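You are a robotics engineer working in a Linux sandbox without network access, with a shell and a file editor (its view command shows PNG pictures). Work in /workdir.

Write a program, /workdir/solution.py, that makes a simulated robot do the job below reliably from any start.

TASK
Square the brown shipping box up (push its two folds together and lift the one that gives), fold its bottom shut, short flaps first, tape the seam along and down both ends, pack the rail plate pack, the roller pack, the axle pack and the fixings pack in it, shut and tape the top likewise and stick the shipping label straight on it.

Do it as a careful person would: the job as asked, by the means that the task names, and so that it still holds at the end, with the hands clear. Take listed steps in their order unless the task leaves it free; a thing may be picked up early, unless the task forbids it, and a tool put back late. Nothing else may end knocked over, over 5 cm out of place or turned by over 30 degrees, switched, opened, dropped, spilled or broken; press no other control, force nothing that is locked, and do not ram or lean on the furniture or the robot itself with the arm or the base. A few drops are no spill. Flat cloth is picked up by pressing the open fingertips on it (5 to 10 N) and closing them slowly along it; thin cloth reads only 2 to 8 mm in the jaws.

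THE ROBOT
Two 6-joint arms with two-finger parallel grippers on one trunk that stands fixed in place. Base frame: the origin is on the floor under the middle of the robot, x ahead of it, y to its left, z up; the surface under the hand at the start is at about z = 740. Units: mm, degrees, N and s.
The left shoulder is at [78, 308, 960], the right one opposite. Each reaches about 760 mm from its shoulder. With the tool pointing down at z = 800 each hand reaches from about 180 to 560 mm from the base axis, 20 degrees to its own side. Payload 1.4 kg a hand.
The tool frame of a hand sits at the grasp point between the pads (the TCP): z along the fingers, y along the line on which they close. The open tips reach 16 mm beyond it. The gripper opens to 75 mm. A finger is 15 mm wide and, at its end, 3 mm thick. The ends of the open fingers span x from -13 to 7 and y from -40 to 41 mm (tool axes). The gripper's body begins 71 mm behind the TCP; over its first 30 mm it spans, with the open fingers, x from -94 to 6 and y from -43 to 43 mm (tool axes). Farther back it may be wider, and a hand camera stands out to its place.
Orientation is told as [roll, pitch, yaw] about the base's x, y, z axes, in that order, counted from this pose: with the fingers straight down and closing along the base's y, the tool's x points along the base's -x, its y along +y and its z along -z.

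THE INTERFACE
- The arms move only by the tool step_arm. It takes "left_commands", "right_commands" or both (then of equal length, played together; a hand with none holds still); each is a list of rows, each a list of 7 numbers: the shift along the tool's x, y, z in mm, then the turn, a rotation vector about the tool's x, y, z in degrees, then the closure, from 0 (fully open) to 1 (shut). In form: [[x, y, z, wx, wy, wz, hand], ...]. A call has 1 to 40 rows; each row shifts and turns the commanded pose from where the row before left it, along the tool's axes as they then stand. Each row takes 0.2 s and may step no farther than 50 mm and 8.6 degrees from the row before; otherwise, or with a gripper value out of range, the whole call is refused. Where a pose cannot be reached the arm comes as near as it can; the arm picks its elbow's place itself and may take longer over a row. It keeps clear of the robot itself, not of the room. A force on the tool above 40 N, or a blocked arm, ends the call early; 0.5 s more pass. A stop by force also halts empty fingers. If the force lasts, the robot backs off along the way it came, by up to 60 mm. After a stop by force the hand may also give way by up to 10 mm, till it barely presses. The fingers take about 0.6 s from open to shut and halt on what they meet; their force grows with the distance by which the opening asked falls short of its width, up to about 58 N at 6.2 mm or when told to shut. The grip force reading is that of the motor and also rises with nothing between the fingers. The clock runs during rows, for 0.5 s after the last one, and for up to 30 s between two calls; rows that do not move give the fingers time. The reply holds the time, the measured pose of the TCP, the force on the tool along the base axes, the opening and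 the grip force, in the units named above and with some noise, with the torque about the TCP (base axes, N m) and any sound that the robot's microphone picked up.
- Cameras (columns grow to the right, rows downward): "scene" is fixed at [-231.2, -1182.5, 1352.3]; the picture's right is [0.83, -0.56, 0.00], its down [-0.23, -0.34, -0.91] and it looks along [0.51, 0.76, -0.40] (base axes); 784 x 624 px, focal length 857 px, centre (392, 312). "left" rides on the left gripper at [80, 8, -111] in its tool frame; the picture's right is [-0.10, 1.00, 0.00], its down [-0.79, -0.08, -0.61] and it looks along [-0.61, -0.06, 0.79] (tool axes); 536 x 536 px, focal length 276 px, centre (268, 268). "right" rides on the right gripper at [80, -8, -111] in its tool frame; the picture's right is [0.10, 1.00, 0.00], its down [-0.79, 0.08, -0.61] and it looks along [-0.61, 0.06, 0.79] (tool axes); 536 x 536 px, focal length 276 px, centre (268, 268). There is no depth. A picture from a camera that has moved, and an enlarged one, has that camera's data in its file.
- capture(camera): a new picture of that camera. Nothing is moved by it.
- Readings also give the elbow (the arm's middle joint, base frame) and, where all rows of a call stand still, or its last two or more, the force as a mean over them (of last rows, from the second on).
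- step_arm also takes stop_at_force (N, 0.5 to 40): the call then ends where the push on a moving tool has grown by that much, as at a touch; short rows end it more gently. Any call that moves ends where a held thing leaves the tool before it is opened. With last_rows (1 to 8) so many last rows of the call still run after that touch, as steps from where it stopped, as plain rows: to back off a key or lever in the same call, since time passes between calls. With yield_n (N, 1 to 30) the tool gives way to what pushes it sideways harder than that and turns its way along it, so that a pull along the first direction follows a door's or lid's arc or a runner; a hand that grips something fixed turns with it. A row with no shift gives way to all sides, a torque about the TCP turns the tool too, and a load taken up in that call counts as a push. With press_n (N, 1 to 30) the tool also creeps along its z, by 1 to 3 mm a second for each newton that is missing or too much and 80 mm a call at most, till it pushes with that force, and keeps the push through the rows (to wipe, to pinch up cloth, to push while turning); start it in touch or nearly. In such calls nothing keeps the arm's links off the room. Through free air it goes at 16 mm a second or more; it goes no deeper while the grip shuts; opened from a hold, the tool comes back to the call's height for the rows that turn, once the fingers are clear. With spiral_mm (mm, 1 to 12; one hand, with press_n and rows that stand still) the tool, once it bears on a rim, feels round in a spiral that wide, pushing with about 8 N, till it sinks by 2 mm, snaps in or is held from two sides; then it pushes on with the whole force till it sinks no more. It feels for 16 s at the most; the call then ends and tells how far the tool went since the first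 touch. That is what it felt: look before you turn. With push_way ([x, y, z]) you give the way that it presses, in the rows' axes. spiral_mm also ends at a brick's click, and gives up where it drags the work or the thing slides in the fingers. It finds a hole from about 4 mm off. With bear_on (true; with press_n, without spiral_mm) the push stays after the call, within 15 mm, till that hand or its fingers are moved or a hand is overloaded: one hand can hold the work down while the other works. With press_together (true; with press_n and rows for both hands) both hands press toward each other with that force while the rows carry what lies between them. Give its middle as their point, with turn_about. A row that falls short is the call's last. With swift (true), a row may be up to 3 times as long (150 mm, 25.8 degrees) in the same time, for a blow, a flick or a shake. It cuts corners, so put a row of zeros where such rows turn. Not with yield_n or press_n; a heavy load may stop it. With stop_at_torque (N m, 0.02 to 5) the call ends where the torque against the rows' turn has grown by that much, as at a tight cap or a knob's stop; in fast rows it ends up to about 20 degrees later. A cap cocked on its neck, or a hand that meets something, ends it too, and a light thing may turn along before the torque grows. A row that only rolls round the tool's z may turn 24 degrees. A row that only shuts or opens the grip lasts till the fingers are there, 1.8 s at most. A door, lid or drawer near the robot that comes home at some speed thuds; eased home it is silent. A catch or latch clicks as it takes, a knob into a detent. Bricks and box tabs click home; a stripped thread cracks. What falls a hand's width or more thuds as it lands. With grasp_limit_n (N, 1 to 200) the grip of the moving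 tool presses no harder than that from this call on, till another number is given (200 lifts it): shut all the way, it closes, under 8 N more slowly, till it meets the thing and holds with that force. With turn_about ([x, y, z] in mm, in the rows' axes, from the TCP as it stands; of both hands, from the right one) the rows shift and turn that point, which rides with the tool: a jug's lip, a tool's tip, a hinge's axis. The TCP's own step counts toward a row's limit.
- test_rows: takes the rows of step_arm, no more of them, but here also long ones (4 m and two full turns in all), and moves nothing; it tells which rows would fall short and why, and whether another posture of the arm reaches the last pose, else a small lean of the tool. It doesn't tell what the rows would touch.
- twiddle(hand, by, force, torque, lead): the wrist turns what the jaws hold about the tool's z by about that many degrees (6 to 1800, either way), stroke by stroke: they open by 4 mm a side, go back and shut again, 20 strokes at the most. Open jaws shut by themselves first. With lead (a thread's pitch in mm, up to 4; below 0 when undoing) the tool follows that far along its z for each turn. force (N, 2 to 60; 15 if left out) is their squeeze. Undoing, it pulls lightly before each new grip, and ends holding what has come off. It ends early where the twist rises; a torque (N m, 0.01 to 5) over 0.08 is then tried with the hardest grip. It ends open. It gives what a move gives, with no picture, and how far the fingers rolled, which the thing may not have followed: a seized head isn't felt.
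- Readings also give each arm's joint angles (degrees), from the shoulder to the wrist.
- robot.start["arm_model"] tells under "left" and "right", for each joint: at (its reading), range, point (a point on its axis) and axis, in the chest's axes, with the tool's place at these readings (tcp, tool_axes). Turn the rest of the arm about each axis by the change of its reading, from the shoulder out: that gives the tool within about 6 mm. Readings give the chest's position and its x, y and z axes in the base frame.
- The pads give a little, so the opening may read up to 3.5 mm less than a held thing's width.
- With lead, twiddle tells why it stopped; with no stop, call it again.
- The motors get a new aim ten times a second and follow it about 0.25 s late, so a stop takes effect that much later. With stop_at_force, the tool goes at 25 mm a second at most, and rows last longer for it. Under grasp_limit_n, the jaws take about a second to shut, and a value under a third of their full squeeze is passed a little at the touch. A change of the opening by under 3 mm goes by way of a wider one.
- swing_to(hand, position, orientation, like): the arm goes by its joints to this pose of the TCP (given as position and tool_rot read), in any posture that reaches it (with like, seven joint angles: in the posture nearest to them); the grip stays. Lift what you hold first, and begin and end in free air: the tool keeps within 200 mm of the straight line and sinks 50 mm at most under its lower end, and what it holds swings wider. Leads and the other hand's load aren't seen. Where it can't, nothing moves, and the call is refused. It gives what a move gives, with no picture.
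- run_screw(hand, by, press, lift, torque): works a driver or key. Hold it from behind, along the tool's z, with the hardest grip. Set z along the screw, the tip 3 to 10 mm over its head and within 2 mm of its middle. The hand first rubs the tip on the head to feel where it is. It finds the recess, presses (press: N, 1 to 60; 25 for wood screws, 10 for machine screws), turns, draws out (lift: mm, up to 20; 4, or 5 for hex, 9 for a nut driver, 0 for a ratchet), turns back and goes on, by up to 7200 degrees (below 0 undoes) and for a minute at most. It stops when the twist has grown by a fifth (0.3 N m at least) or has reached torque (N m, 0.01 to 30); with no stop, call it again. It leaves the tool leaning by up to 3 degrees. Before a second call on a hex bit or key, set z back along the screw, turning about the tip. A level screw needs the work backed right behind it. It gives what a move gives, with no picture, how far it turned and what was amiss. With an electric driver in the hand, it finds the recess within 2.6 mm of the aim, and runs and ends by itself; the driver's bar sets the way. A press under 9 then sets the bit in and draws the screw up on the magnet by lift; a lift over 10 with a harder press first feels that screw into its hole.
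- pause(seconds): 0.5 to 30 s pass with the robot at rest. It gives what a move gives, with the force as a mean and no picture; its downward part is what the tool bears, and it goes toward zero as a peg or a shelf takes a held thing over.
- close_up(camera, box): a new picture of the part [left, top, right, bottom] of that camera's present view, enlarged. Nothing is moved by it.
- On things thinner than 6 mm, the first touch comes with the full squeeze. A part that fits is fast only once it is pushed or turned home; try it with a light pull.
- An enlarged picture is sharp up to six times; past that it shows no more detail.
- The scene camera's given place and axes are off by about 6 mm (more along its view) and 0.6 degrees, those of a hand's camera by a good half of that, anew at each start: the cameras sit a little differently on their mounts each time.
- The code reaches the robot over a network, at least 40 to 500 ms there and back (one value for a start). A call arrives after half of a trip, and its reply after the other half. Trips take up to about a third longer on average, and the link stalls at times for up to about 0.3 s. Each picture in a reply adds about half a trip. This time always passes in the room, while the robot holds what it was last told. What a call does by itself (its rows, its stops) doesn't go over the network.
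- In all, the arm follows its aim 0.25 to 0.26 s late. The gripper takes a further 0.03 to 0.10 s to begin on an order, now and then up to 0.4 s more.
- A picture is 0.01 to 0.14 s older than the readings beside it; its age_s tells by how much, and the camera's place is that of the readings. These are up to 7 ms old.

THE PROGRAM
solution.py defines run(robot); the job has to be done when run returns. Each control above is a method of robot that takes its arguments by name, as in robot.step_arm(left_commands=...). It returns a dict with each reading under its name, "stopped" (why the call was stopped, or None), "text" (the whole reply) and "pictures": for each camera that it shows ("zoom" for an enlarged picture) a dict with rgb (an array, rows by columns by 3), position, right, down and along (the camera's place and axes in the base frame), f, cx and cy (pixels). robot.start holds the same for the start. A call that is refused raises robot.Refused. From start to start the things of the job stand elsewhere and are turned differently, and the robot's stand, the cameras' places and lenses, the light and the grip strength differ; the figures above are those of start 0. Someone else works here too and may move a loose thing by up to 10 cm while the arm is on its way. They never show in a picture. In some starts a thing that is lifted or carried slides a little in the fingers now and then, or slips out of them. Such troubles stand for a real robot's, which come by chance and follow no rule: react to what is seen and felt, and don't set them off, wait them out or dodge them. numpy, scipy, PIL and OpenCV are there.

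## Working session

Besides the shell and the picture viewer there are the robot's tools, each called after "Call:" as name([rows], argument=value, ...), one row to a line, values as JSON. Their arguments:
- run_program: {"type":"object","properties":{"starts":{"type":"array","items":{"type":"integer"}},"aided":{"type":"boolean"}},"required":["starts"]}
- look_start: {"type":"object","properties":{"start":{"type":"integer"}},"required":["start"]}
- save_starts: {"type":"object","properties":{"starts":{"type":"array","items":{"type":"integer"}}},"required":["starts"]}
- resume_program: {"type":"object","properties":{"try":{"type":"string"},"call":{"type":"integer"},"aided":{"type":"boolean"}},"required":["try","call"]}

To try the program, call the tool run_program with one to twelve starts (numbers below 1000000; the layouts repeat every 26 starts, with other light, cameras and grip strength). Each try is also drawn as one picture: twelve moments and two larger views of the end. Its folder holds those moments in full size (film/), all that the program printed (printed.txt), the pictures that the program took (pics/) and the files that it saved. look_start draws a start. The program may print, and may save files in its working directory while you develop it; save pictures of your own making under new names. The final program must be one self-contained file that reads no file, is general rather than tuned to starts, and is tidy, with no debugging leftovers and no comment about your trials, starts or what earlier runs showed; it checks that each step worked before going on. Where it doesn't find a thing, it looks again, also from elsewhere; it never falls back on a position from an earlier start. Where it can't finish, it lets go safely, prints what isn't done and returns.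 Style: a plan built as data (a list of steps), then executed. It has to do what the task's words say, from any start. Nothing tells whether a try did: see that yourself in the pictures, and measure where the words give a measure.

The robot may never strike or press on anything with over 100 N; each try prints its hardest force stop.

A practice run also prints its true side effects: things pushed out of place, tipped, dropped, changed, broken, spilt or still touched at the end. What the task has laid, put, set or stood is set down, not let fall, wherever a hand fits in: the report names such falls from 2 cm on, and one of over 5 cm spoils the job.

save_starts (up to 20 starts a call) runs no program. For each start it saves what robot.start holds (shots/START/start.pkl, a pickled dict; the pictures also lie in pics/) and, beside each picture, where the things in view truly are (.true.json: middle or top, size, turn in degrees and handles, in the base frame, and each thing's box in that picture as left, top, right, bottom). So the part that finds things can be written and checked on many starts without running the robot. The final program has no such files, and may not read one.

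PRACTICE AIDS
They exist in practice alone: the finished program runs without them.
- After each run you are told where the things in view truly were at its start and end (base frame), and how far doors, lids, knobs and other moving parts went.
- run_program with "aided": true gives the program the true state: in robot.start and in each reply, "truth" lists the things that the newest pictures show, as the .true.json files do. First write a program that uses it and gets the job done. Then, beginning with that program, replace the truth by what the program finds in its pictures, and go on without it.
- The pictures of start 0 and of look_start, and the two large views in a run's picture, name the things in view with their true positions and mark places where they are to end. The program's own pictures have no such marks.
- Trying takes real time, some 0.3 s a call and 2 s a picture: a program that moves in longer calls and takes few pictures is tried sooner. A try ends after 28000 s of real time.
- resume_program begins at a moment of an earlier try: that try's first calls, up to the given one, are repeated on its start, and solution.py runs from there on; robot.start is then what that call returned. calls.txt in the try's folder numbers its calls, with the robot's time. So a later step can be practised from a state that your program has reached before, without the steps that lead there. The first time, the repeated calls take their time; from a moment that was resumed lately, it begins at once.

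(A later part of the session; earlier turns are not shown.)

Call:
run_program(starts=[210,212,229,230,231,232,233,235,250,252,254,267])

```text
start 210: the program ran to its end; ended at 1052 s after 544 calls; force stops 0; side effects: none; picture: runs/087_start210/film.png
truly, at the start (base frame, mm): rail plate pack middle [421.0, 72.0, 754.0], turned 174.0 degrees; brown shipping box inside top [385.0, -162.0, 828.0], turned -75.0 degrees; roller pack middle [397.0, 161.0, 755.0], turned 19.0 degrees; axle pack middle [502.0, 164.0, 751.0], turned 88.0 degrees; fixings pack middle [419.0, 299.0, 757.0], turned 63.0 degrees; shipping label middle [655.0, 160.0, 815.0], turned -70.0 degrees; brown shipping box left bottom flap middle [332.0, -140.0, 749.0], turned to 0.0 degrees (shut 90.0, open 0.0); brown shipping box front bottom flap middle [338.0, -175.0, 742.0], turned to 0.0 degrees (shut 90.0, open 0.0); brown shipping box left wall middle [419.0, -116.0, 749.0], turned to 2.0 degrees (shut 90.0, open 0.0); brown shipping box back bottom flap middle [382.0, -339.0, 752.0], turned to 0.0 degrees (shut 90.0, open 0.0); brown shipping box left top flap middle [506.0, -93.0, 749.0], turned to 0.0 degrees (shut 90.0, open 0.0); brown shipping box front top flap middle [519.0, -126.0, 742.0], turned to 0.0 degrees (shut 90.0, open 0.0); brown shipping box back wall middle [473.0, -314.0, 752.0], turned to 178.0 degrees (shut 90.0, open 0.0); brown shipping box right bottom flap middle [395.0, -372.0, 745.0], turned to -0.0 degrees (shut 90.0, open 0.0); brown shipping box right wall middle [482.0, -348.0, 745.0], turned to 2.0 degrees (shut 90.0, open 0.0); brown shipping box back top flap middle [563.0, -290.0, 752.0], turned to 0.0 degrees (shut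 90.0, open 0.0)
truly, at the end (base frame, mm): brown shipping box middle [442.0, -26.0, 792.0], turned -93.0 degrees; rail plate pack middle [388.0, -50.0, 761.0], turned 86.0 degrees; axle pack middle [330.0, -27.0, 787.0], turned 86.0 degrees; fixings pack middle [401.0, 252.0, 757.0], turned 63.0 degrees; shipping label middle [655.0, 160.0, 815.0], turned -70.0 degrees; brown shipping box left top flap middle [361.0, 97.0, 882.0], turned to -0.0 degrees (shut 90.0, open 0.0); brown shipping box left wall middle [361.0, 97.0, 792.0], turned to 87.9 degrees (shut 90.0, open 0.0); brown shipping box back top flap middle [269.0, -24.0, 886.0], turned to 1.3 degrees (shut 90.0, open 0.0); brown shipping box front top flap middle [442.0, -26.0, 886.0], turned to 0.2 degrees (shut 90.0, open 0.0); brown shipping box right top flap middle [349.0, -147.0, 882.0], turned to -1.1 degrees (shut 90.0, open 0.0); red tape gun middle [445.0, -495.0, 769.0], turned 41.0 degrees; brown shipping box back wall middle [268.0, -24.0, 792.0], turned to 92.1 degrees (shut 90.0, open 0.0); brown shipping box right wall middle [349.0, -147.0, 792.0], turned to 87.9 degrees (shut 90.0, open 0.0)
truly, parts that move: brown shipping box left bottom flap turns from 90 (shut) to 0 (open) degrees: 0 at the start, 0 to 153.9 on the way, 89.9 at the end; brown shipping box front bottom flap turns from 90 (shut) to 0 (open) degrees: 0 at the start, -1.5 to 90.4 on the way, 90.2 at the end; brown shipping box left wall turns from 90 (shut) to 0 (open) degrees: 2 at the start, 2 to 134.1 on the way, 87.9 at the end; brown shipping box back bottom flap turns from 90 (shut) to 0 (open) degrees: 0 at the start, -1.5 to 90.4 on the way, 90.1 at the end; brown shipping box left top flap turns from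 90 (shut) to 0 (open) degrees: 0 at the start, 0 to 0 on the way, -0 at the end; brown shipping box front top flap turns from 90 (shut) to 0 (open) degrees: 0 at the start, -4.2 to 1.3 on the way, 0.2 at the end; brown shipping box back wall turns from 90 (shut) to 0 (open) degrees: 178 at the start, 45.9 to 178 on the way, 92.1 at the end; brown shipping box right bottom flap turns from 90 (shut) to 0 (open) degrees: -0 at the start, -0 to 153 on the way, 89.9 at the end
Trouble: the roller pack has slipped
Trouble: the fixings pack is not to be seen
Trouble: the fixings pack is no longer where it was
Trouble: the fixings pack has turned in the fingers
Trouble: the fixings pack is no longer where it was
Trouble: the fixings pack has turned in the fingers
Trouble: the fixings pack is not to be seen
Trouble: the fixings pack is not in the box
Trouble: the fixings pack is not in the box
Trouble: the fixings pack is not in the box
Trouble: the fixings pack is not in the box
Trouble: the fixings pack is not in the box
Trouble: the fixings pack is not in the box
Not done: see that the fixings pack lies right; fold the top's short flaps; turn the box for shutting its top; fold the top's far long flap; fold the top's near long flap; tape the top; stick the label on; see that the label is straight; put the tape gun back; take the hands clear

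start 212: the program ran to its end; ended at 1133 s after 546 calls; force stops 0; side effects: none; picture: runs/087_start212/film.png
truly, at the start (base frame, mm): brown shipping box middle [342.0, -117.0, 742.0], turned -86.0 degrees; rail plate pack middle [355.0, 59.0, 754.0], turned 6.0 degrees; brown shipping box inside top [297.0, -120.0, 828.0], turned -86.0 degrees; roller pack middle [234.0, 142.0, 755.0], turned 167.0 degrees; axle pack middle [237.0, 275.0, 751.0], turned -145.0 degrees; fixings pack middle [346.0, 243.0, 757.0], turned 150.0 degrees; shipping label middle [496.0, 199.0, 815.0], turned -91.0 degrees; brown shipping box left wall middle [339.0, -82.0, 749.0], turned to 2.0 degrees (shut 90.0, open 0.0); brown shipping box left bottom flap middle [250.0, -88.0, 749.0], turned to 0.0 degrees (shut 90.0, open 0.0); brown shipping box front bottom flap middle [248.0, -123.0, 742.0], turned to 0.0 degrees (shut 90.0, open 0.0); brown shipping box left top flap middle [429.0, -76.0, 749.0], turned to 0.0 degrees (shut 90.0, open 0.0); label feeder middle [522.0, 198.0, 777.0], turned -91.0 degrees; brown shipping box front top flap middle [435.0, -111.0, 742.0], turned to 0.0 degrees (shut 90.0, open 0.0); brown shipping box back wall middle [352.0, -287.0, 752.0], turned to 178.0 degrees (shut 90.0, open 0.0); brown shipping box back bottom flap middle [258.0, -292.0, 752.0], turned to 0.0 degrees (shut 90.0, open 0.0); brown shipping box back top flap middle [446.0, -281.0, 752.0], turned to 0.0 degrees (shut 90.0, open 0.0)
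truly, at the end (base frame, mm): brown shipping box middle [438.0, -140.0, 792.0], turned -54.0 degrees; shipping label middle [321.0, -211.0, 845.0], turned -145.0 degrees; brown shipping box right top flap middle [415.0, -257.0, 839.0], turned to 90.0 degrees (shut 90.0, open 0.0); brown shipping box back top flap middle [336.0, -220.0, 843.0], turned to 90.0 degrees (shut 90.0, open 0.0); brown shipping box right wall middle [441.0, -292.0, 792.0], turned to 88.2 degrees (shut 90.0, open 0.0); brown shipping box back wall middle [301.0, -246.0, 792.0], turned to 91.8 degrees (shut 90.0, open 0.0); red tape gun middle [408.0, -523.0, 769.0], turned 19.0 degrees; brown shipping box front top flap middle [403.0, -165.0, 843.0], turned to 90.3 degrees (shut 90.0, open 0.0); label feeder middle [522.0, 198.0, 777.0], turned -91.0 degrees; brown shipping box left top flap middle [324.0, -128.0, 837.0], turned to 92.9 degrees (shut 90.0, open 0.0); brown shipping box back bottom flap middle [336.0, -220.0, 742.0], turned to 90.0 degrees (shut 90.0, open 0.0); brown shipping box front bottom flap middle [403.0, -165.0, 742.0], turned to 90.0 degrees (shut 90.0, open 0.0); brown shipping box left wall middle [298.0, -94.0, 792.0], turned to 88.2 degrees (shut 90.0, open 0.0)
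truly, parts that move: brown shipping box left wall turns from 90 (shut) to 0 (open) degrees: 2 at the start, 2 to 133 on the way, 88.2 at the end; brown shipping box left bottom flap turns from 90 (shut) to 0 (open) degrees: 0 at the start, 0 to 153 on the way, 89.7 at the end; brown shipping box front bottom flap turns from 90 (shut) to 0 (open) degrees: 0 at the start, -1.5 to 90.4 on the way, 90 at the end; brown shipping box left top flap turns from 90 (shut) to 0 (open) degrees: 0 at the start, 0 to 152.7 on the way, 92.9 at the end; brown shipping box front top flap turns from 90 (shut) to 0 (open) degrees: 0 at the start, -2.4 to 90.4 on the way, 90.3 at the end; brown shipping box back wall turns from 90 (shut) to 0 (open) degrees: 178 at the start, 47 to 178 on the way, 91.8 at the end; brown shipping box back bottom flap turns from 90 (shut) to 0 (open) degrees: 0 at the start, -1.5 to 90.3 on the way, 90 at the end; brown shipping box back top flap turns from 90 (shut) to 0 (open) degrees: 0 at the start, 0 to 90.3 on the way, 90 at the end
The box is packed, taped and labelled.

start 229: the program ran to its end; ended at 1132 s after 564 calls; force stops 0; side effects: none; picture: runs/087_start229/film.png
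truly, at the start (base frame, mm): rail plate pack middle [451.0, 241.0, 754.0], turned -11.0 degrees; brown shipping box inside top [443.0, -144.0, 828.0], turned -63.0 degrees; roller pack middle [717.0, 240.0, 755.0], turned -25.0 degrees; axle pack middle [542.0, 134.0, 751.0], turned -54.0 degrees; fixings pack middle [421.0, 83.0, 757.0], turned 36.0 degrees; shipping label middle [693.0, 100.0, 815.0], turned -100.0 degrees; brown shipping box left bottom flap middle [387.0, -133.0, 749.0], turned to 0.0 degrees (shut 90.0, open 0.0); brown shipping box front bottom flap middle [399.0, -166.0, 742.0], turned to 0.0 degrees (shut 90.0, open 0.0); brown shipping box left wall middle [466.0, -92.0, 749.0], turned to 2.0 degrees (shut 90.0, open 0.0); brown shipping box back bottom flap middle [477.0, -317.0, 752.0], turned to 0.0 degrees (shut 90.0, open 0.0); brown shipping box left top flap middle [546.0, -50.0, 749.0], turned to 0.0 degrees (shut 90.0, open 0.0); brown shipping box front top flap middle [566.0, -80.0, 742.0], turned to 0.0 degrees (shut 90.0, open 0.0); brown shipping box back wall middle [561.0, -274.0, 752.0], turned to 178.0 degrees (shut 90.0, open 0.0); brown shipping box right bottom flap middle [497.0, -346.0, 745.0], turned to -0.0 degrees (shut 90.0, open 0.0); brown shipping box right wall middle [577.0, -305.0, 745.0], turned to 2.0 degrees (shut 90.0, open 0.0); brown shipping box back top flap middle [644.0, -231.0, 752.0], turned to 0.0 degrees (shut 90.0, open 0.0)
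truly, at the end (base frame, mm): brown shipping box middle [460.0, -103.0, 792.0], turned -51.0 degrees; shipping label middle [355.0, -184.0, 845.0], turned -142.0 degrees; brown shipping box right top flap middle [441.0, -221.0, 839.0], turned to 89.9 degrees (shut 90.0, open 0.0); brown shipping box back top flap middle [361.0, -188.0, 843.0], turned to 90.1 degrees (shut 90.0, open 0.0); brown shipping box back wall middle [327.0, -215.0, 792.0], turned to 91.8 degrees (shut 90.0, open 0.0); brown shipping box right wall middle [469.0, -254.0, 792.0], turned to 88.2 degrees (shut 90.0, open 0.0); brown shipping box front top flap middle [426.0, -130.0, 843.0], turned to 90.2 degrees (shut 90.0, open 0.0); brown shipping box left top flap middle [345.0, -97.0, 836.0], turned to 94.3 degrees (shut 90.0, open 0.0)
truly, parts that move: brown shipping box left bottom flap turns from 90 (shut) to 0 (open) degrees: 0 at the start, 0 to 154.1 on the way, 89.7 at the end; brown shipping box front bottom flap turns from 90 (shut) to 0 (open) degrees: 0 at the start, 0 to 90.4 on the way, 90 at the end; brown shipping box left wall turns from 90 (shut) to 0 (open) degrees: 2 at the start, 2 to 135 on the way, 88.2 at the end; brown shipping box back bottom flap turns from 90 (shut) to 0 (open) degrees: 0 at the start, 0 to 90.4 on the way, 90 at the end; brown shipping box left top flap turns from 90 (shut) to 0 (open) degrees: 0 at the start, 0 to 154.9 on the way, 94.3 at the end; brown shipping box front top flap turns from 90 (shut) to 0 (open) degrees: 0 at the start, -3.3 to 90.4 on the way, 90.2 at the end; brown shipping box back wall turns from 90 (shut) to 0 (open) degrees: 178 at the start, 45 to 178 on the way, 91.8 at the end; brown shipping box right bottom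 flap turns from 90 (shut) to 0 (open) degrees: -0 at the start, -0 to 152.3 on the way, 89.7 at the end
Trouble: the axle pack is no longer where it was
Trouble: the roller pack has turned in the fingers
The box is packed, taped and labelled.

start 230: the program ran to its end; ended at 1334 s after 588 calls; force stops 0; side effects: none; picture: runs/087_start230/film.png
truly, at the start (base frame, mm): rail plate pack middle [376.0, -24.0, 754.0], turned -6.0 degrees; brown shipping box inside top [400.0, -215.0, 828.0], turned -90.0 degrees; roller pack middle [578.0, 153.0, 755.0], turned -130.0 degrees; axle pack middle [437.0, 210.0, 751.0], turned -28.0 degrees; fixings pack middle [311.0, 151.0, 757.0], turned -132.0 degrees; shipping label middle [620.0, 20.0, 815.0], turned -90.0 degrees; brown shipping box left bottom flap middle [355.0, -180.0, 749.0], turned to 0.0 degrees (shut 90.0, open 0.0); brown shipping box front bottom flap middle [351.0, -215.0, 742.0], turned to 0.0 degrees (shut 90.0, open 0.0); brown shipping box left wall middle [445.0, -180.0, 749.0], turned to 2.0 degrees (shut 90.0, open 0.0); brown shipping box back bottom flap middle [351.0, -385.0, 752.0], turned to 0.0 degrees (shut 90.0, open 0.0); brown shipping box left top flap middle [535.0, -180.0, 749.0], turned to 0.0 degrees (shut 90.0, open 0.0); brown shipping box front top flap middle [539.0, -215.0, 742.0], turned to 0.0 degrees (shut 90.0, open 0.0); brown shipping box back wall middle [445.0, -385.0, 752.0], turned to 178.0 degrees (shut 90.0, open 0.0); brown shipping box right bottom flap middle [355.0, -420.0, 745.0], turned to -0.0 degrees (shut 90.0, open 0.0); brown shipping box right wall middle [445.0, -420.0, 745.0], turned to 2.0 degrees (shut 90.0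, open 0.0); brown shipping box back top flap middle [539.0, -385.0, 752.0], turned to 0.0 degrees (shut 90.0, open 0.0)
truly, at the end (base frame, mm): brown shipping box middle [461.0, -109.0, 792.0], turned -55.0 degrees; shipping label middle [349.0, -183.0, 845.0], turned -145.0 degrees; brown shipping box right top flap middle [436.0, -227.0, 839.0], turned to 90.0 degrees (shut 90.0, open 0.0); brown shipping box back top flap middle [357.0, -189.0, 843.0], turned to 90.1 degrees (shut 90.0, open 0.0); brown shipping box back wall middle [322.0, -214.0, 792.0], turned to 91.8 degrees (shut 90.0, open 0.0); brown shipping box right wall middle [461.0, -261.0, 792.0], turned to 88.2 degrees (shut 90.0, open 0.0); brown shipping box front top flap middle [425.0, -134.0, 843.0], turned to 90.2 degrees (shut 90.0, open 0.0); brown shipping box left top flap middle [347.0, -97.0, 836.0], turned to 93.7 degrees (shut 90.0, open 0.0); red tape gun middle [471.0, -638.0, 769.0], turned 11.0 degrees; brown shipping box back bottom flap middle [357.0, -189.0, 742.0], turned to 90.0 degrees (shut 90.0, open 0.0); brown shipping box left wall middle [321.0, -62.0, 792.0], turned to 88.2 degrees (shut 90.0, open 0.0)
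truly, parts that move: brown shipping box left bottom flap turns from 90 (shut) to 0 (open) degrees: 0 at the start, 0 to 155.1 on the way, 89.7 at the end; brown shipping box front bottom flap turns from 90 (shut) to 0 (open) degrees: 0 at the start, -0.8 to 90.4 on the way, 90 at the end; brown shipping box left wall turns from 90 (shut) to 0 (open) degrees: 2 at the start, 2 to 132.8 on the way, 88.2 at the end; brown shipping box back bottom flap turns from 90 (shut) to 0 (open) degrees: 0 at the start, -0.5 to 90.3 on the way, 90 at the end; brown shipping box left top flap turns from 90 (shut) to 0 (open) degrees: 0 at the start, 0 to 154.1 on the way, 93.7 at the end; brown shipping box front top flap turns from 90 (shut) to 0 (open) degrees: 0 at the start, -2.7 to 90.4 on the way, 90.2 at the end; brown shipping box back wall turns from 90 (shut) to 0 (open) degrees: 178 at the start, 47.2 to 178 on the way, 91.8 at the end; brown shipping box right bottom flap turns from 90 (shut) to 0 (open) degrees: -0 at the start, -0 to 152 on the way, 89.7 at the end
Trouble: stopped in row 4 (left hand): the held thing left the tool; the commanded pose is now the measured one
The box is packed, taped and labelled.

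start 231: the program ran to its end; ended at 734 s after 335 calls; force stops 0; side effects: none; picture: runs/087_start231/film.png
truly, at the start (base frame, mm): rail plate pack middle [459.0, 122.0, 754.0], turned 1.0 degrees; brown shipping box inside top [326.0, -260.0, 828.0], turned -83.0 degrees; roller pack middle [395.0, -57.0, 755.0], turned 72.0 degrees; axle pack middle [634.0, -212.0, 751.0], turned -79.0 degrees; fixings pack middle [374.0, 208.0, 757.0], turned 175.0 degrees; shipping label middle [521.0, 4.0, 815.0], turned -87.0 degrees; brown shipping box left bottom flap middle [277.0, -231.0, 749.0], turned to 0.0 degrees (shut 90.0, open 0.0); brown shipping box front bottom flap middle [277.0, -267.0, 742.0], turned to 0.0 degrees (shut 90.0, open 0.0); brown shipping box left wall middle [366.0, -220.0, 749.0], turned to 2.0 degrees (shut 90.0, open 0.0); brown shipping box back bottom flap middle [299.0, -435.0, 752.0], turned to 0.0 degrees (shut 90.0, open 0.0); brown shipping box left top flap middle [455.0, -208.0, 749.0], turned to 0.0 degrees (shut 90.0, open 0.0); brown shipping box front top flap middle [464.0, -243.0, 742.0], turned to 0.0 degrees (shut 90.0, open 0.0); brown shipping box back wall middle [392.0, -423.0, 752.0], turned to 178.0 degrees (shut 90.0, open 0.0); brown shipping box right bottom flap middle [307.0, -469.0, 745.0], turned to -0.0 degrees (shut 90.0, open 0.0); brown shipping box right wall middle [397.0, -458.0, 745.0], turned to 2.0 degrees (shut 90.0, open 0.0); brown shipping box back top flap middle [485.0, -411.0, 752.0], turned to 0.0 degrees (shut 90.0, open 0.0)
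truly, at the end (base frame, mm): brown shipping box middle [308.0, -208.0, 876.0], turned -51.0 degrees; rail plate pack middle [389.0, 340.0, 754.0], turned 6.0 degrees; roller pack middle [444.0, 268.0, 755.0], turned 174.0 degrees; axle pack middle [514.0, 351.0, 751.0], turned 6.0 degrees; fixings pack middle [374.0, 208.0, 757.0], turned 175.0 degrees; shipping label middle [521.0, 4.0, 815.0], turned -87.0 degrees; brown shipping box front bottom flap middle [335.0, -186.0, 953.0], turned to 53.3 degrees (shut 90.0, open 0.0); brown shipping box right bottom flap middle [428.0, -216.0, 922.0], turned to 92.0 degrees (shut 90.0, open 0.0); brown shipping box right wall middle [454.0, -251.0, 876.0], turned to 87.7 degrees (shut 90.0, open 0.0); red tape gun middle [371.0, -582.0, 789.0], turned 57.0 degrees; brown shipping box back bottom flap middle [422.0, -124.0, 955.0], turned to 48.9 degrees (shut 90.0, open 0.0); brown shipping box right top flap middle [453.0, -250.0, 787.0], turned to 1.0 degrees (shut 90.0, open 0.0); brown shipping box front top flap middle [308.0, -208.0, 783.0], turned to 0.7 degrees (shut 90.0, open 0.0); brown shipping box left wall middle [301.0, -61.0, 876.0], turned to 87.7 degrees (shut 90.0, open 0.0); brown shipping box back wall middle [447.0, -104.0, 876.0], turned to 92.3 degrees (shut 90.0, open 0.0)
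truly, parts that move: brown shipping box left bottom flap turns from 90 (shut) to 0 (open) degrees: 0 at the start, 0 to 152.7 on the way, 92.7 at the end; brown shipping box front bottom flap turns from 90 (shut) to 0 (open) degrees: 0 at the start, -1.5 to 90.4 on the way, 53.3 at the end; brown shipping box left wall turns from 90 (shut) to 0 (open) degrees: 2 at the start, 2 to 132.4 on the way, 87.7 at the end; brown shipping box back bottom flap turns from 90 (shut) to 0 (open) degrees: 0 at the start, -1.5 to 90.3 on the way, 48.9 at the end; brown shipping box left top flap turns from 90 (shut) to 0 (open) degrees: 0 at the start, 0 to 1.6 on the way, 0.2 at the end; brown shipping box front top flap turns from 90 (shut) to 0 (open) degrees: 0 at the start, -1 to 0.7 on the way, 0.7 at the end; brown shipping box back wall turns from 90 (shut) to 0 (open) degrees: 178 at the start, 47.6 to 178 on the way, 92.3 at the end; brown shipping box right bottom flap turns from 90 (shut) to 0 (open) degrees: -0 at the start, -0 to 151.8 on the way, 92 at the end
Trouble: the axle pack has turned in the fingers
Trouble: the box is not to be seen
Trouble: stopped in row 8 (right hand): the held thing left the tool; the commanded pose is now the measured one
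Trouble: the fingers have missed the tape gun's handle
Trouble: the fingers have missed the tape gun's handle
Trouble: the fingers have missed the tape gun's handle
Trouble: the fingers have missed the tape gun's handle
Trouble: the fingers have missed the tape gun's handle
Not done: tape the bottom; turn the box over; put the rail plate pack in; see that the rail plate pack lies right; put the roller pack in; see that the roller pack lies right; put the axle pack in; see that the axle pack lies right; put the fixings pack in; see that the fixings pack lies right; fold the top's short flaps; turn the box for shutting its top; fold the top's far long flap; fold the top's near long flap; tape the top; stick the label on; see that the label is straight; put the tape gun back; take the hands clear

start 232: the program ran to its end; ended at 1133 s after 550 calls; force stops 0; side effects: none; picture: runs/087_start232/film.png
truly, at the start (base frame, mm): rail plate pack middle [432.0, 3.0, 754.0], turned 6.0 degrees; brown shipping box inside top [351.0, -189.0, 828.0], turned -72.0 degrees; roller pack middle [521.0, 268.0, 755.0], turned -154.0 degrees; axle pack middle [486.0, 103.0, 751.0], turned -82.0 degrees; fixings pack middle [405.0, 198.0, 757.0], turned 130.0 degrees; shipping label middle [624.0, 65.0, 815.0], turned -84.0 degrees; brown shipping box left wall middle [383.0, -142.0, 749.0], turned to 2.0 degrees (shut 90.0, open 0.0); brown shipping box front bottom flap middle [305.0, -205.0, 742.0], turned to 0.0 degrees (shut 90.0, open 0.0); brown shipping box left bottom flap middle [297.0, -170.0, 749.0], turned to 0.0 degrees (shut 90.0, open 0.0); brown shipping box back wall middle [447.0, -336.0, 752.0], turned to 178.0 degrees (shut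 90.0, open 0.0); brown shipping box back bottom flap middle [358.0, -366.0, 752.0], turned to 0.0 degrees (shut 90.0, open 0.0); brown shipping box left top flap middle [468.0, -114.0, 749.0], turned to 0.0 degrees (shut 90.0, open 0.0); brown shipping box front top flap middle [483.0, -146.0, 742.0], turned to 0.0 degrees (shut 90.0, open 0.0); brown shipping box right wall middle [458.0, -370.0, 745.0], turned to 2.0 degrees (shut 90.0, open 0.0); brown shipping box right bottom flap middle [373.0, -398.0, 745.0], turned to -0.0 degrees (shut 90.0, open 0.0); brown shipping box back top flap middle [536.0, -307.0, 752.0], turned to 0.0 degrees (shut 90.0, open 0.0)
truly, at the end (base frame, mm): brown shipping box middle [462.0, -106.0, 792.0], turned -55.0 degrees; shipping label middle [351.0, -181.0, 845.0], turned -145.0 degrees; brown shipping box right top flap middle [437.0, -223.0, 839.0], turned to 89.9 degrees (shut 90.0, open 0.0); brown shipping box back top flap middle [358.0, -186.0, 843.0], turned to 90.2 degrees (shut 90.0, open 0.0); brown shipping box right wall middle [463.0, -258.0, 792.0], turned to 88.2 degrees (shut 90.0, open 0.0); brown shipping box back wall middle [323.0, -211.0, 792.0], turned to 91.8 degrees (shut 90.0, open 0.0); red tape gun middle [468.0, -599.0, 769.0], turned 11.0 degrees; brown shipping box front top flap middle [426.0, -131.0, 843.0], turned to 90.2 degrees (shut 90.0, open 0.0); brown shipping box left top flap middle [348.0, -93.0, 836.0], turned to 93.8 degrees (shut 90.0, open 0.0); brown shipping box left wall middle [322.0, -59.0, 792.0], turned to 88.2 degrees (shut 90.0, open 0.0)
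truly, parts that move: brown shipping box left wall turns from 90 (shut) to 0 (open) degrees: 2 at the start, 2 to 132.8 on the way, 88.2 at the end; brown shipping box front bottom flap turns from 90 (shut) to 0 (open) degrees: 0 at the start, -1.5 to 90.4 on the way, 90 at the end; brown shipping box left bottom flap turns from 90 (shut) to 0 (open) degrees: 0 at the start, 0 to 154 on the way, 89.7 at the end; brown shipping box back wall turns from 90 (shut) to 0 (open) degrees: 178 at the start, 47.2 to 178 on the way, 91.8 at the end; brown shipping box back bottom flap turns from 90 (shut) to 0 (open) degrees: 0 at the start, -1.5 to 90.3 on the way, 90 at the end; brown shipping box left top flap turns from 90 (shut) to 0 (open) degrees: 0 at the start, 0 to 154.1 on the way, 93.8 at the end; brown shipping box front top flap turns from 90 (shut) to 0 (open) degrees: 0 at the start, -2 to 90.4 on the way, 90.2 at the end; brown shipping box right wall turns from 90 (shut) to 0 (open) degrees: 2 at the start, 2 to 132.8 on the way, 88.2 at the end
Trouble: the rail plate pack is no longer where it was
The box is packed, taped and labelled.

start 233: the program ran to its end; ended at 1277 s after 621 calls; force stops 0; side effects: none; picture: runs/087_start233/film.png
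truly, at the start (base frame, mm): rail plate pack middle [345.0, -25.0, 754.0], turned 0.0 degrees; brown shipping box inside top [350.0, -215.0, 828.0], turned -90.0 degrees; roller pack middle [312.0, 68.0, 755.0], turned -3.0 degrees; axle pack middle [482.0, 81.0, 751.0], turned -14.0 degrees; fixings pack middle [341.0, 200.0, 757.0], turned 5.0 degrees; shipping label middle [570.0, 20.0, 815.0], turned -90.0 degrees; brown shipping box back wall middle [395.0, -385.0, 752.0], turned to 178.0 degrees (shut 90.0, open 0.0); brown shipping box back bottom flap middle [301.0, -385.0, 752.0], turned to 0.0 degrees (shut 90.0, open 0.0); brown shipping box front bottom flap middle [301.0, -215.0, 742.0], turned to 0.0 degrees (shut 90.0, open 0.0); brown shipping box left wall middle [395.0, -180.0, 749.0], turned to 2.0 degrees (shut 90.0, open 0.0); brown shipping box back top flap middle [489.0, -385.0, 752.0], turned to 0.0 degrees (shut 90.0, open 0.0); brown shipping box left bottom flap middle [305.0, -180.0, 749.0], turned to 0.0 degrees (shut 90.0, open 0.0); brown shipping box front top flap middle [489.0, -215.0, 742.0], turned to 0.0 degrees (shut 90.0, open 0.0); brown shipping box left top flap middle [485.0, -180.0, 749.0], turned to 0.0 degrees (shut 90.0, open 0.0); red tape gun middle [419.0, -641.0, 769.0], turned 10.0 degrees; label feeder middle [596.0, 20.0, 777.0], turned -90.0 degrees
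truly, at the end (base frame, mm): brown shipping box middle [462.0, -157.0, 792.0], turned -63.0 degrees; shipping label middle [341.0, -217.0, 845.0], turned -153.0 degrees; brown shipping box right top flap middle [420.0, -269.0, 839.0], turned to 90.0 degrees (shut 90.0, open 0.0); brown shipping box back top flap middle [348.0, -220.0, 843.0], turned to 90.0 degrees (shut 90.0, open 0.0); brown shipping box right wall middle [441.0, -307.0, 792.0], turned to 88.3 degrees (shut 90.0, open 0.0); brown shipping box back wall middle [309.0, -240.0, 792.0], turned to 91.7 degrees (shut 90.0, open 0.0); brown shipping box front top flap middle [423.0, -176.0, 843.0], turned to 90.2 degrees (shut 90.0, open 0.0); brown shipping box left top flap middle [351.0, -127.0, 837.0], turned to 92.2 degrees (shut 90.0, open 0.0); red tape gun middle [426.0, -636.0, 769.0], turned 12.0 degrees
truly, parts that move: brown shipping box back wall turns from 90 (shut) to 0 (open) degrees: 178 at the start, 47.1 to 178 on the way, 91.7 at the end; brown shipping box back bottom flap turns from 90 (shut) to 0 (open) degrees: 0 at the start, -1.5 to 90.4 on the way, 90 at the end; brown shipping box front bottom flap turns from 90 (shut) to 0 (open) degrees: 0 at the start, -1.5 to 90.4 on the way, 90 at the end; brown shipping box left wall turns from 90 (shut) to 0 (open) degrees: 2 at the start, 2 to 132.9 on the way, 88.3 at the end; brown shipping box back top flap turns from 90 (shut) to 0 (open) degrees: 0 at the start, 0 to 90.3 on the way, 90 at the end; brown shipping box left bottom flap turns from 90 (shut) to 0 (open) degrees: 0 at the start, 0 to 154.4 on the way, 89.7 at the end; brown shipping box front top flap turns from 90 (shut) to 0 (open) degrees: 0 at the start, -1.2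 to 90.3 on the way, 90.2 at the end; brown shipping box left top flap turns from 90 (shut) to 0 (open) degrees: 0 at the start, 0 to 151.8 on the way, 92.2 at the end
Trouble: the rail plate pack is no longer where it was
Trouble: stopped in row 28 (right hand): the held thing left the tool; the commanded pose is now the measured one
The box is packed, taped and labelled.

start 235: the program ran to its end; ended at 1059 s after 557 calls; force stops 0; side effects: none; picture: runs/087_start235/film.png
truly, at the start (base frame, mm): brown shipping box middle [423.0, -149.0, 742.0], turned -66.0 degrees; rail plate pack middle [363.0, 20.0, 754.0], turned -1.0 degrees; brown shipping box inside top [382.0, -167.0, 828.0], turned -66.0 degrees; roller pack middle [373.0, 118.0, 755.0], turned -116.0 degrees; axle pack middle [506.0, 112.0, 751.0], turned -135.0 degrees; fixings pack middle [469.0, 275.0, 757.0], turned 101.0 degrees; shipping label middle [623.0, 0.0, 815.0], turned -60.0 degrees; brown shipping box left bottom flap middle [326.0, -153.0, 749.0], turned to 0.0 degrees (shut 90.0, open 0.0); brown shipping box front bottom flap middle [337.0, -187.0, 742.0], turned to 0.0 degrees (shut 90.0, open 0.0); brown shipping box left wall middle [409.0, -117.0, 749.0], turned to 2.0 degrees (shut 90.0, open 0.0); brown shipping box left top flap middle [491.0, -81.0, 749.0], turned to 0.0 degrees (shut 90.0, open 0.0); brown shipping box front top flap middle [509.0, -111.0, 742.0], turned to 0.0 degrees (shut 90.0, open 0.0); brown shipping box back bottom flap middle [405.0, -342.0, 752.0], turned to 0.0 degrees (shut 90.0, open 0.0); brown shipping box back wall middle [491.0, -305.0, 752.0], turned to 178.0 degrees (shut 90.0, open 0.0); brown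 shipping box right bottom flap middle [423.0, -373.0, 745.0], turned to -0.0 degrees (shut 90.0, open 0.0); brown shipping box right wall middle [505.0, -337.0, 745.0], turned to 2.0 degrees (shut 90.0, open 0.0)
truly, at the end (base frame, mm): brown shipping box middle [459.0, -202.0, 792.0], turned -63.0 degrees; shipping label middle [336.0, -262.0, 845.0], turned -153.0 degrees; brown shipping box right top flap middle [417.0, -314.0, 839.0], turned to 90.0 degrees (shut 90.0, open 0.0); brown shipping box back top flap middle [345.0, -266.0, 843.0], turned to 90.1 degrees (shut 90.0, open 0.0); brown shipping box right wall middle [438.0, -352.0, 792.0], turned to 88.3 degrees (shut 90.0, open 0.0); brown shipping box back wall middle [306.0, -285.0, 792.0], turned to 91.7 degrees (shut 90.0, open 0.0); brown shipping box front top flap middle [420.0, -222.0, 843.0], turned to 90.2 degrees (shut 90.0, open 0.0); brown shipping box left top flap middle [348.0, -173.0, 836.0], turned to 94.2 degrees (shut 90.0, open 0.0); brown shipping box back bottom flap middle [345.0, -266.0, 742.0], turned to 90.0 degrees (shut 90.0, open 0.0); brown shipping box left wall middle [327.0, -135.0, 792.0], turned to 88.3 degrees (shut 90.0, open 0.0); red tape gun middle [546.0, -604.0, 769.0], turned 27.0 degrees
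truly, parts that move: brown shipping box left bottom flap turns from 90 (shut) to 0 (open) degrees: 0 at the start, 0 to 153.6 on the way, 89.7 at the end; brown shipping box front bottom flap turns from 90 (shut) to 0 (open) degrees: 0 at the start, 0 to 90.4 on the way, 90 at the end; brown shipping box left wall turns from 90 (shut) to 0 (open) degrees: 2 at the start, 2 to 132.6 on the way, 88.3 at the end; brown shipping box left top flap turns from 90 (shut) to 0 (open) degrees: 0 at the start, 0 to 155 on the way, 94.2 at the end; brown shipping box front top flap turns from 90 (shut) to 0 (open) degrees: 0 at the start, -3.7 to 90.4 on the way, 90.2 at the end; brown shipping box back bottom flap turns from 90 (shut) to 0 (open) degrees: 0 at the start, 0 to 90.4 on the way, 90 at the end; brown shipping box back wall turns from 90 (shut) to 0 (open) degrees: 178 at the start, 47.4 to 178 on the way, 91.7 at the end; brown shipping box right bottom flap turns from 90 (shut) to 0 (open) degrees: -0 at the start, -0 to 154.2 on the way, 89.7 at the end
The box is packed, taped and labelled.

start 250: the program ran to its end; ended at 1355 s after 589 calls; force stops 0; side effects: none; picture: runs/087_start250/film.png
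truly, at the start (base frame, mm): rail plate pack middle [424.0, -34.0, 754.0], turned -174.0 degrees; brown shipping box inside top [377.0, -229.0, 828.0], turned -76.0 degrees; roller pack middle [506.0, 88.0, 755.0], turned -36.0 degrees; axle pack middle [391.0, 187.0, 751.0], turned 179.0 degrees; fixings pack middle [651.0, 176.0, 757.0], turned 95.0 degrees; shipping label middle [669.0, -29.0, 815.0], turned -125.0 degrees; brown shipping box left bottom flap middle [324.0, -206.0, 749.0], turned to 0.0 degrees (shut 90.0, open 0.0); brown shipping box front bottom flap middle [329.0, -241.0, 742.0], turned to 0.0 degrees (shut 90.0, open 0.0); brown shipping box left wall middle [412.0, -185.0, 749.0], turned to 2.0 degrees (shut 90.0, open 0.0); brown shipping box left top flap middle [499.0, -163.0, 749.0], turned to 0.0 degrees (shut 90.0, open 0.0); brown shipping box back bottom flap middle [370.0, -406.0, 752.0], turned to 0.0 degrees (shut 90.0, open 0.0); brown shipping box front top flap middle [511.0, -196.0, 742.0], turned to 0.0 degrees (shut 90.0, open 0.0); brown shipping box back wall middle [461.0, -384.0, 752.0], turned to 178.0 degrees (shut 90.0, open 0.0); brown shipping box right bottom flap middle [382.0, -439.0, 745.0], turned to -0.0 degrees (shut 90.0, open 0.0); brown shipping box right wall middle [470.0, -418.0, 745.0], turned to 2.0 degrees (shut 90.0, open 0.0); brown shipping box back top flap middle [552.0, -361.0, 752.0], turned to 0.0 degrees (shut 90.0, open 0.0)
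truly, at the end (base frame, mm): brown shipping box middle [465.0, -105.0, 792.0], turned -53.0 degrees; shipping label middle [356.0, -184.0, 846.0], turned -142.0 degrees; brown shipping box right top flap middle [445.0, -223.0, 839.0], turned to 90.0 degrees (shut 90.0, open 0.0); brown shipping box back top flap middle [365.0, -189.0, 843.0], turned to 90.1 degrees (shut 90.0, open 0.0); brown shipping box back wall middle [331.0, -215.0, 792.0], turned to 91.8 degrees (shut 90.0, open 0.0); brown shipping box right wall middle [472.0, -257.0, 792.0], turned to 88.2 degrees (shut 90.0, open 0.0); brown shipping box front top flap middle [431.0, -132.0, 843.0], turned to 90.2 degrees (shut 90.0, open 0.0); brown shipping box left top flap middle [351.0, -97.0, 836.0], turned to 94.1 degrees (shut 90.0, open 0.0); brown shipping box back bottom flap middle [365.0, -189.0, 742.0], turned to 90.0 degrees (shut 90.0, open 0.0); brown shipping box left wall middle [324.0, -64.0, 792.0], turned to 88.2 degrees (shut 90.0, open 0.0)
truly, parts that move: brown shipping box left bottom flap turns from 90 (shut) to 0 (open) degrees: 0 at the start, 0 to 154.1 on the way, 89.7 at the end; brown shipping box front bottom flap turns from 90 (shut) to 0 (open) degrees: 0 at the start, 0 to 90.4 on the way, 90 at the end; brown shipping box left wall turns from 90 (shut) to 0 (open) degrees: 2 at the start, 2 to 132.4 on the way, 88.2 at the end; brown shipping box left top flap turns from 90 (shut) to 0 (open) degrees: 0 at the start, 0 to 154.8 on the way, 94.1 at the end; brown shipping box back bottom flap turns from 90 (shut) to 0 (open) degrees: 0 at the start, 0 to 90.4 on the way, 90 at the end; brown shipping box front top flap turns from 90 (shut) to 0 (open) degrees: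 0 at the start, -1.2 to 90.4 on the way, 90.2 at the end; brown shipping box back wall turns from 90 (shut) to 0 (open) degrees: 178 at the start, 47.6 to 178 on the way, 91.8 at the end; brown shipping box right bottom flap turns from 90 (shut) to 0 (open) degrees: -0 at the start, -0 to 154 on the way, 89.7 at the end
Trouble: stopped in row 14 (left hand): the arm was blocked (hand on something outside); the commanded pose is now the measured one
The box is packed, taped and labelled.

start 252: the program did not end by itself; ended at 82 s after 35 calls; force stops 0; side effects: none; picture: runs/087_start252/film.png
truly, at the start (base frame, mm): brown shipping box middle [345.0, -165.0, 742.0], turned -90.0 degrees; rail plate pack middle [295.0, 25.0, 754.0], turned 0.0 degrees; brown shipping box inside top [300.0, -165.0, 828.0], turned -90.0 degrees; roller pack middle [456.0, 224.0, 755.0], turned 56.0 degrees; axle pack middle [543.0, -68.0, 751.0], turned -125.0 degrees; fixings pack middle [317.0, 204.0, 757.0], turned 149.0 degrees; shipping label middle [520.0, 70.0, 815.0], turned -90.0 degrees; brown shipping box left wall middle [345.0, -130.0, 749.0], turned to 2.0 degrees (shut 90.0, open 0.0); brown shipping box front top flap middle [439.0, -165.0, 742.0], turned to 0.0 degrees (shut 90.0, open 0.0); brown shipping box left top flap middle [435.0, -130.0, 749.0], turned to 0.0 degrees (shut 90.0, open 0.0); brown shipping box back wall middle [345.0, -335.0, 752.0], turned to 178.0 degrees (shut 90.0, open 0.0); brown shipping box back top flap middle [439.0, -335.0, 752.0], turned to 0.0 degrees (shut 90.0, open 0.0); brown shipping box front bottom flap middle [251.0, -165.0, 742.0], turned to 0.0 degrees (shut 90.0, open 0.0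); brown shipping box left bottom flap middle [255.0, -130.0, 749.0], turned to 0.0 degrees (shut 90.0, open 0.0); brown shipping box right wall middle [345.0, -370.0, 745.0], turned to 2.0 degrees (shut 90.0, open 0.0); brown shipping box back bottom flap middle [251.0, -335.0, 752.0], turned to 0.0 degrees (shut 90.0, open 0.0)
truly, at the end (base frame, mm): brown shipping box middle [345.0, -165.0, 742.0], turned -90.0 degrees; rail plate pack middle [295.0, 25.0, 754.0], turned 0.0 degrees; brown shipping box inside top [300.0, -165.0, 828.0], turned -90.0 degrees; roller pack middle [456.0, 224.0, 755.0], turned 56.0 degrees; axle pack middle [543.0, -68.0, 751.0], turned -125.0 degrees; fixings pack middle [317.0, 204.0, 757.0], turned 149.0 degrees; shipping label middle [520.0, 70.0, 815.0], turned -90.0 degrees; brown shipping box back wall middle [345.0, -335.0, 752.0], turned to 178.0 degrees (shut 90.0, open 0.0); brown shipping box right wall middle [345.0, -370.0, 745.0], turned to 2.0 degrees (shut 90.0, open 0.0); brown shipping box right bottom flap middle [255.0, -370.0, 745.0], turned to -0.0 degrees (shut 90.0, open 0.0); brown shipping box back bottom flap middle [251.0, -335.0, 752.0], turned to 0.0 degrees (shut 90.0, open 0.0); brown shipping box right top flap middle [435.0, -370.0, 745.0], turned to -0.0 degrees (shut 90.0, open 0.0); brown shipping box back top flap middle [439.0, -335.0, 752.0], turned to 0.0 degrees (shut 90.0, open 0.0); red tape gun middle [369.0, -591.0, 769.0], turned 10.0 degrees; label feeder middle [546.0, 70.0, 777.0], turned -90.0 degrees; brown shipping box front bottom flap middle [251.0, -165.0, 742.0], turned to 0.0 degrees (shut 90.0, open 0.0)
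truly, parts that move: brown shipping box left wall turns from 90 (shut) to 0 (open) degrees: 2 at the start, 2 to 2 on the way, 2 at the end; brown shipping box front top flap turns from 90 (shut) to 0 (open) degrees: 0 at the start, 0 to 0 on the way, 0 at the end; brown shipping box left top flap turns from 90 (shut) to 0 (open) degrees: 0 at the start, 0 to 0 on the way, 0 at the end; brown shipping box back wall turns from 90 (shut) to 0 (open) degrees: 178 at the start, 178 to 178 on the way, 178 at the end; brown shipping box back top flap turns from 90 (shut) to 0 (open) degrees: 0 at the start, 0 to 0 on the way, 0 at the end; brown shipping box front bottom flap turns from 90 (shut) to 0 (open) degrees: 0 at the start, 0 to 0 on the way, 0 at the end; brown shipping box left bottom flap turns from 90 (shut) to 0 (open) degrees: 0 at the start, 0 to 0 on the way, 0 at the end; brown shipping box right wall turns from 90 (shut) to 0 (open) degrees: 2 at the start, 2 to 2 on the way, 2 at the end

start 254: the program ran to its end; ended at 1115 s after 577 calls; force stops 0; side effects: none; picture: runs/087_start254/film.png
truly, at the start (base frame, mm): brown shipping box middle [513.0, -197.0, 742.0], turned -91.0 degrees; rail plate pack middle [435.0, -27.0, 754.0], turned -176.0 degrees; brown shipping box inside top [468.0, -197.0, 828.0], turned -91.0 degrees; roller pack middle [408.0, 117.0, 755.0], turned -87.0 degrees; axle pack middle [668.0, 134.0, 751.0], turned -26.0 degrees; fixings pack middle [505.0, 78.0, 757.0], turned 142.0 degrees; shipping label middle [692.0, -60.0, 815.0], turned -91.0 degrees; brown shipping box left bottom flap middle [423.0, -161.0, 749.0], turned to 0.0 degrees (shut 90.0, open 0.0); brown shipping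 box front bottom flap middle [419.0, -196.0, 742.0], turned to 0.0 degrees (shut 90.0, open 0.0); brown shipping box left wall middle [513.0, -162.0, 749.0], turned to 2.0 degrees (shut 90.0, open 0.0); brown shipping box back bottom flap middle [417.0, -366.0, 752.0], turned to 0.0 degrees (shut 90.0, open 0.0); brown shipping box right bottom flap middle [421.0, -401.0, 745.0], turned to -0.0 degrees (shut 90.0, open 0.0); brown shipping box back wall middle [511.0, -367.0, 752.0], turned to 178.0 degrees (shut 90.0, open 0.0); brown shipping box left top flap middle [603.0, -163.0, 749.0], turned to 0.0 degrees (shut 90.0, open 0.0); brown shipping box front top flap middle [607.0, -198.0, 742.0], turned to 0.0 degrees (shut 90.0, open 0.0); brown shipping box right wall middle [511.0, -402.0, 745.0], turned to 2.0 degrees (shut 90.0, open 0.0)
truly, at the end (base frame, mm): brown shipping box middle [464.0, -106.0, 792.0], turned -53.0 degrees; shipping label middle [352.0, -187.0, 845.0], turned -143.0 degrees; brown shipping box right top flap middle [442.0, -223.0, 839.0], turned to 89.9 degrees (shut 90.0, open 0.0); brown shipping box back top flap middle [362.0, -188.0, 843.0], turned to 90.1 degrees (shut 90.0, open 0.0); brown shipping box back wall middle [328.0, -214.0, 792.0], turned to 91.7 degrees (shut 90.0, open 0.0); brown shipping box right wall middle [469.0, -257.0, 792.0], turned to 88.3 degrees (shut 90.0, open 0.0); brown shipping box front top flap middle [429.0, -132.0, 843.0], turned to 90.2 degrees (shut 90.0, open 0.0); brown shipping box left top flap middle [349.0, -96.0, 839.0], turned to 90.6 degrees (shut 90.0, open 0.0); brown shipping box back bottom flap middle [362.0, -188.0, 742.0], turned to 90.0 degrees (shut 90.0, open 0.0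); brown shipping box left wall middle [322.0, -62.0, 792.0], turned to 88.3 degrees (shut 90.0, open 0.0)
truly, parts that move: brown shipping box left bottom flap turns from 90 (shut) to 0 (open) degrees: 0 at the start, 0 to 153 on the way, 89.7 at the end; brown shipping box front bottom flap turns from 90 (shut) to 0 (open) degrees: 0 at the start, 0 to 90.4 on the way, 90 at the end; brown shipping box left wall turns from 90 (shut) to 0 (open) degrees: 2 at the start, 2 to 135 on the way, 88.3 at the end; brown shipping box back bottom flap turns from 90 (shut) to 0 (open) degrees: 0 at the start, 0 to 90.4 on the way, 90 at the end; brown shipping box right bottom flap turns from 90 (shut) to 0 (open) degrees: -0 at the start, -0 to 153.2 on the way, 89.7 at the end; brown shipping box back wall turns from 90 (shut) to 0 (open) degrees: 178 at the start, 45 to 178 on the way, 91.7 at the end; brown shipping box left top flap turns from 90 (shut) to 0 (open) degrees: 0 at the start, 0 to 149.2 on the way, 90.6 at the end; brown shipping box front top flap turns from 90 (shut) to 0 (open) degrees: 0 at the start, -3.7 to 90.3 on the way, 90.2 at the end
Trouble: the axle pack has turned in the fingers
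The box is packed, taped and labelled.

start 267: the program ran to its end; ended at 251 s after 107 calls; force stops 0; side effects: none; picture: runs/087_start267/film.png
truly, at the start (base frame, mm): rail plate pack middle [393.0, 31.0, 754.0], turned 88.0 degrees; brown shipping box inside top [322.0, -236.0, 828.0], turned -69.0 degrees; roller pack middle [429.0, 211.0, 755.0], turned -3.0 degrees; axle pack middle [494.0, -21.0, 751.0], turned 89.0 degrees; fixings pack middle [303.0, 26.0, 757.0], turned 63.0 degrees; shipping label middle [566.0, 98.0, 815.0], turned -91.0 degrees; brown shipping box left bottom flap middle [268.0, -219.0, 749.0], turned to 0.0 degrees (shut 90.0, open 0.0); brown shipping box left wall middle [352.0, -187.0, 749.0], turned to 2.0 degrees (shut 90.0, open 0.0); brown shipping box front bottom flap middle [276.0, -253.0, 742.0], turned to 0.0 degrees (shut 90.0, open 0.0); brown shipping box left top flap middle [436.0, -156.0, 749.0], turned to 0.0 degrees (shut 90.0, open 0.0); brown shipping box front top flap middle [452.0, -187.0, 742.0], turned to 0.0 degrees (shut 90.0, open 0.0); brown shipping box back wall middle [424.0, -379.0, 752.0], turned to 178.0 degrees (shut 90.0, open 0.0); brown shipping box back bottom flap middle [336.0, -412.0, 752.0], turned to 0.0 degrees (shut 90.0, open 0.0); brown shipping box right bottom flap middle [352.0, -444.0, 745.0], turned to -0.0 degrees (shut 90.0, open 0.0); brown shipping box right wall middle [436.0, -412.0, 745.0], turned to 2.0 degrees (shut 90.0, open 0.0); brown shipping box back top flap middle [512.0, -346.0, 752.0], turned to 0.0 degrees (shut 90.0, open 0.0)
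truly, at the end (base frame, mm): brown shipping box middle [364.0, -220.0, 742.0], turned -69.0 degrees; rail plate pack middle [444.0, 73.0, 754.0], turned 88.0 degrees; brown shipping box inside top [322.0, -236.0, 828.0], turned -69.0 degrees; roller pack middle [429.0, 211.0, 755.0], turned -3.0 degrees; axle pack middle [494.0, -21.0, 751.0], turned 89.0 degrees; fixings pack middle [303.0, 26.0, 757.0], turned 63.0 degrees; shipping label middle [566.0, 98.0, 815.0], turned -91.0 degrees; brown shipping box back bottom flap middle [336.0, -412.0, 752.0], turned to 0.0 degrees (shut 90.0, open 0.0); brown shipping box right bottom flap middle [352.0, -444.0, 745.0], turned to -0.0 degrees (shut 90.0, open 0.0); brown shipping box back wall middle [424.0, -379.0, 752.0], turned to 178.0 degrees (shut 90.0, open 0.0); brown shipping box right wall middle [436.0, -412.0, 745.0], turned to 2.0 degrees (shut 90.0, open 0.0); red tape gun middle [414.0, -623.0, 769.0], turned 33.0 degrees; brown shipping box front bottom flap middle [276.0, -253.0, 742.0], turned to 0.0 degrees (shut 90.0, open 0.0); brown shipping box back top flap middle [512.0, -346.0, 752.0], turned to 0.0 degrees (shut 90.0, open 0.0); brown shipping box right top flap middle [520.0, -380.0, 745.0], turned to -0.0 degrees (shut 90.0, open 0.0); brown shipping box left bottom flap middle [268.0, -219.0, 749.0], turned to 0.0 degrees (shut 90.0, open 0.0)
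truly, parts that move: brown shipping box left bottom flap turns from 90 (shut) to 0 (open) degrees: 0 at the start, 0 to 0 on the way, 0 at the end; brown shipping box left wall turns from 90 (shut) to 0 (open) degrees: 2 at the start, 2 to 2 on the way, 2 at the end; brown shipping box front bottom flap turns from 90 (shut) to 0 (open) degrees: 0 at the start, 0 to 0 on the way, 0 at the end; brown shipping box left top flap turns from 90 (shut) to 0 (open) degrees: 0 at the start, 0 to 0 on the way, 0 at the end; brown shipping box front top flap turns from 90 (shut) to 0 (open) degrees: 0 at the start, 0 to 0 on the way, 0 at the end; brown shipping box back wall turns from 90 (shut) to 0 (open) degrees: 178 at the start, 178 to 178 on the way, 178 at the end; brown shipping box back bottom flap turns from 90 (shut) to 0 (open) degrees: 0 at the start, 0 to 0 on the way, 0 at the end; brown shipping box right bottom flap turns from 90 (shut) to 0 (open) degrees: -0 at the start, -0 to -0 on the way, -0 at the end
Trouble: the rail plate pack is not to be seen
Trouble: the rail plate pack is not to be seen
Trouble: the rail plate pack is not to be seen
Trouble: the rail plate pack is not to be seen
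Trouble: the rail plate pack is not to be seen
Trouble: the rail plate pack is not to be seen
Not done: move the packs out of the way; square the box up; stand the box bottom up; fold the bottom's short flaps; turn the box for shutting its bottom; fold the bottom's far long flap; fold the bottom's near long flap; tape the bottom; turn the box over; put the rail plate pack in; see that the rail plate pack lies right; put the roller pack in; see that the roller pack lies right; put the axle pack in; see that the axle pack lies right; put the fixings pack in; see that the fixings pack lies right; fold the top's short flaps; turn the box for shutting its top; fold the top's far long flap; fold the top's near long flap; tape the top; stick the label on; see that the label is straight; put the tape gun back; take the hands clear
```

```bash
cd /workdir; ls runs/087_start252; cat runs/087_start252/printed.txt | tail -20; tail -4 runs/087_start252/calls.txt | cut -c1-200; ls runs/087_start252/pics | tail -3; echo; grep -n . runs/084_start174/calls.txt | sed -n 30,42p | cut -c1-100; head -12 runs/084_start174/log.txt | cut -c1-150; echo; sed -n 36,60p runs/087_start267/calls.txt | cut -c1-80 | tr '\n' ';'
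```

```text
calls.txt
film
film.png
pics
printed.txt
solution.py
32 74.0 s capture
33 80.1 s step_arm
34 80.5 s capture
35 81.2 s capture
045_right.png
046_scene.json
046_scene.png

30:30 57.7 s capture
31:31 64.7 s step_arm
32:32 64.8 s capture
33:33 70.6 s step_arm
34:34 70.8 s capture
35:35 71.0 s capture
36:36 104.0 s step_arm
37:37 104.2 s close_up
38:38 104.4 s close_up
39:39 106.4 s step_arm
40:40 107.5 s step_arm
41:41 108.7 s step_arm
42:42 111.2 s step_arm
1 == survey (1)
71 calibrated q0.97/5.0 0,0 -2,-2,1,-8 3,0,-1,12
71   board 652,-232,0 edges 164,440
71   feeder 15 520,68,0  q1.00/1.0
71   gun 15 513,-619,10  q0.95/1.8
71   pack 15 rail 294,23,0  q0.91/0.7
71   pack 15 roll 458,221,56  q0.33/2.0
71   pack 15 axle 543,-71,56  q0.88/0.7
71   pack 15 fixi 318,203,-29  q0.73/2.9
71 calibrated q0.97/5.0 0,0 -2,-2,1,-8 3,0,-1,12
71 == clear_work_place (241)
104   pack 2 rail 296,21,0  q1.00/1.5

36 111.5 s step_arm;37 111.8 s close_up;38 112.4 s close_up;39 115.1 s capture;40 115.6 s capture;41 116.2 s capture;42 120.5 s step_arm;43 124.0 s step_arm;44 125.4 s step_arm;45 125.8 s capture;46 126.3 s capture;47 126.8 s capture;48 136.7 s step_arm;49 137.0 s close_up;50 137.6 s close_up;51 140.1 s capture;52 140.6 s capture;53 141.1 s capture;54 145.1 s step_arm;55 148.6 s step_arm;56 150.1 s step_arm;57 150.4 s capture;58 150.9 s capture;59 151.4 s capture;60 161.6 s step_arm;
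```

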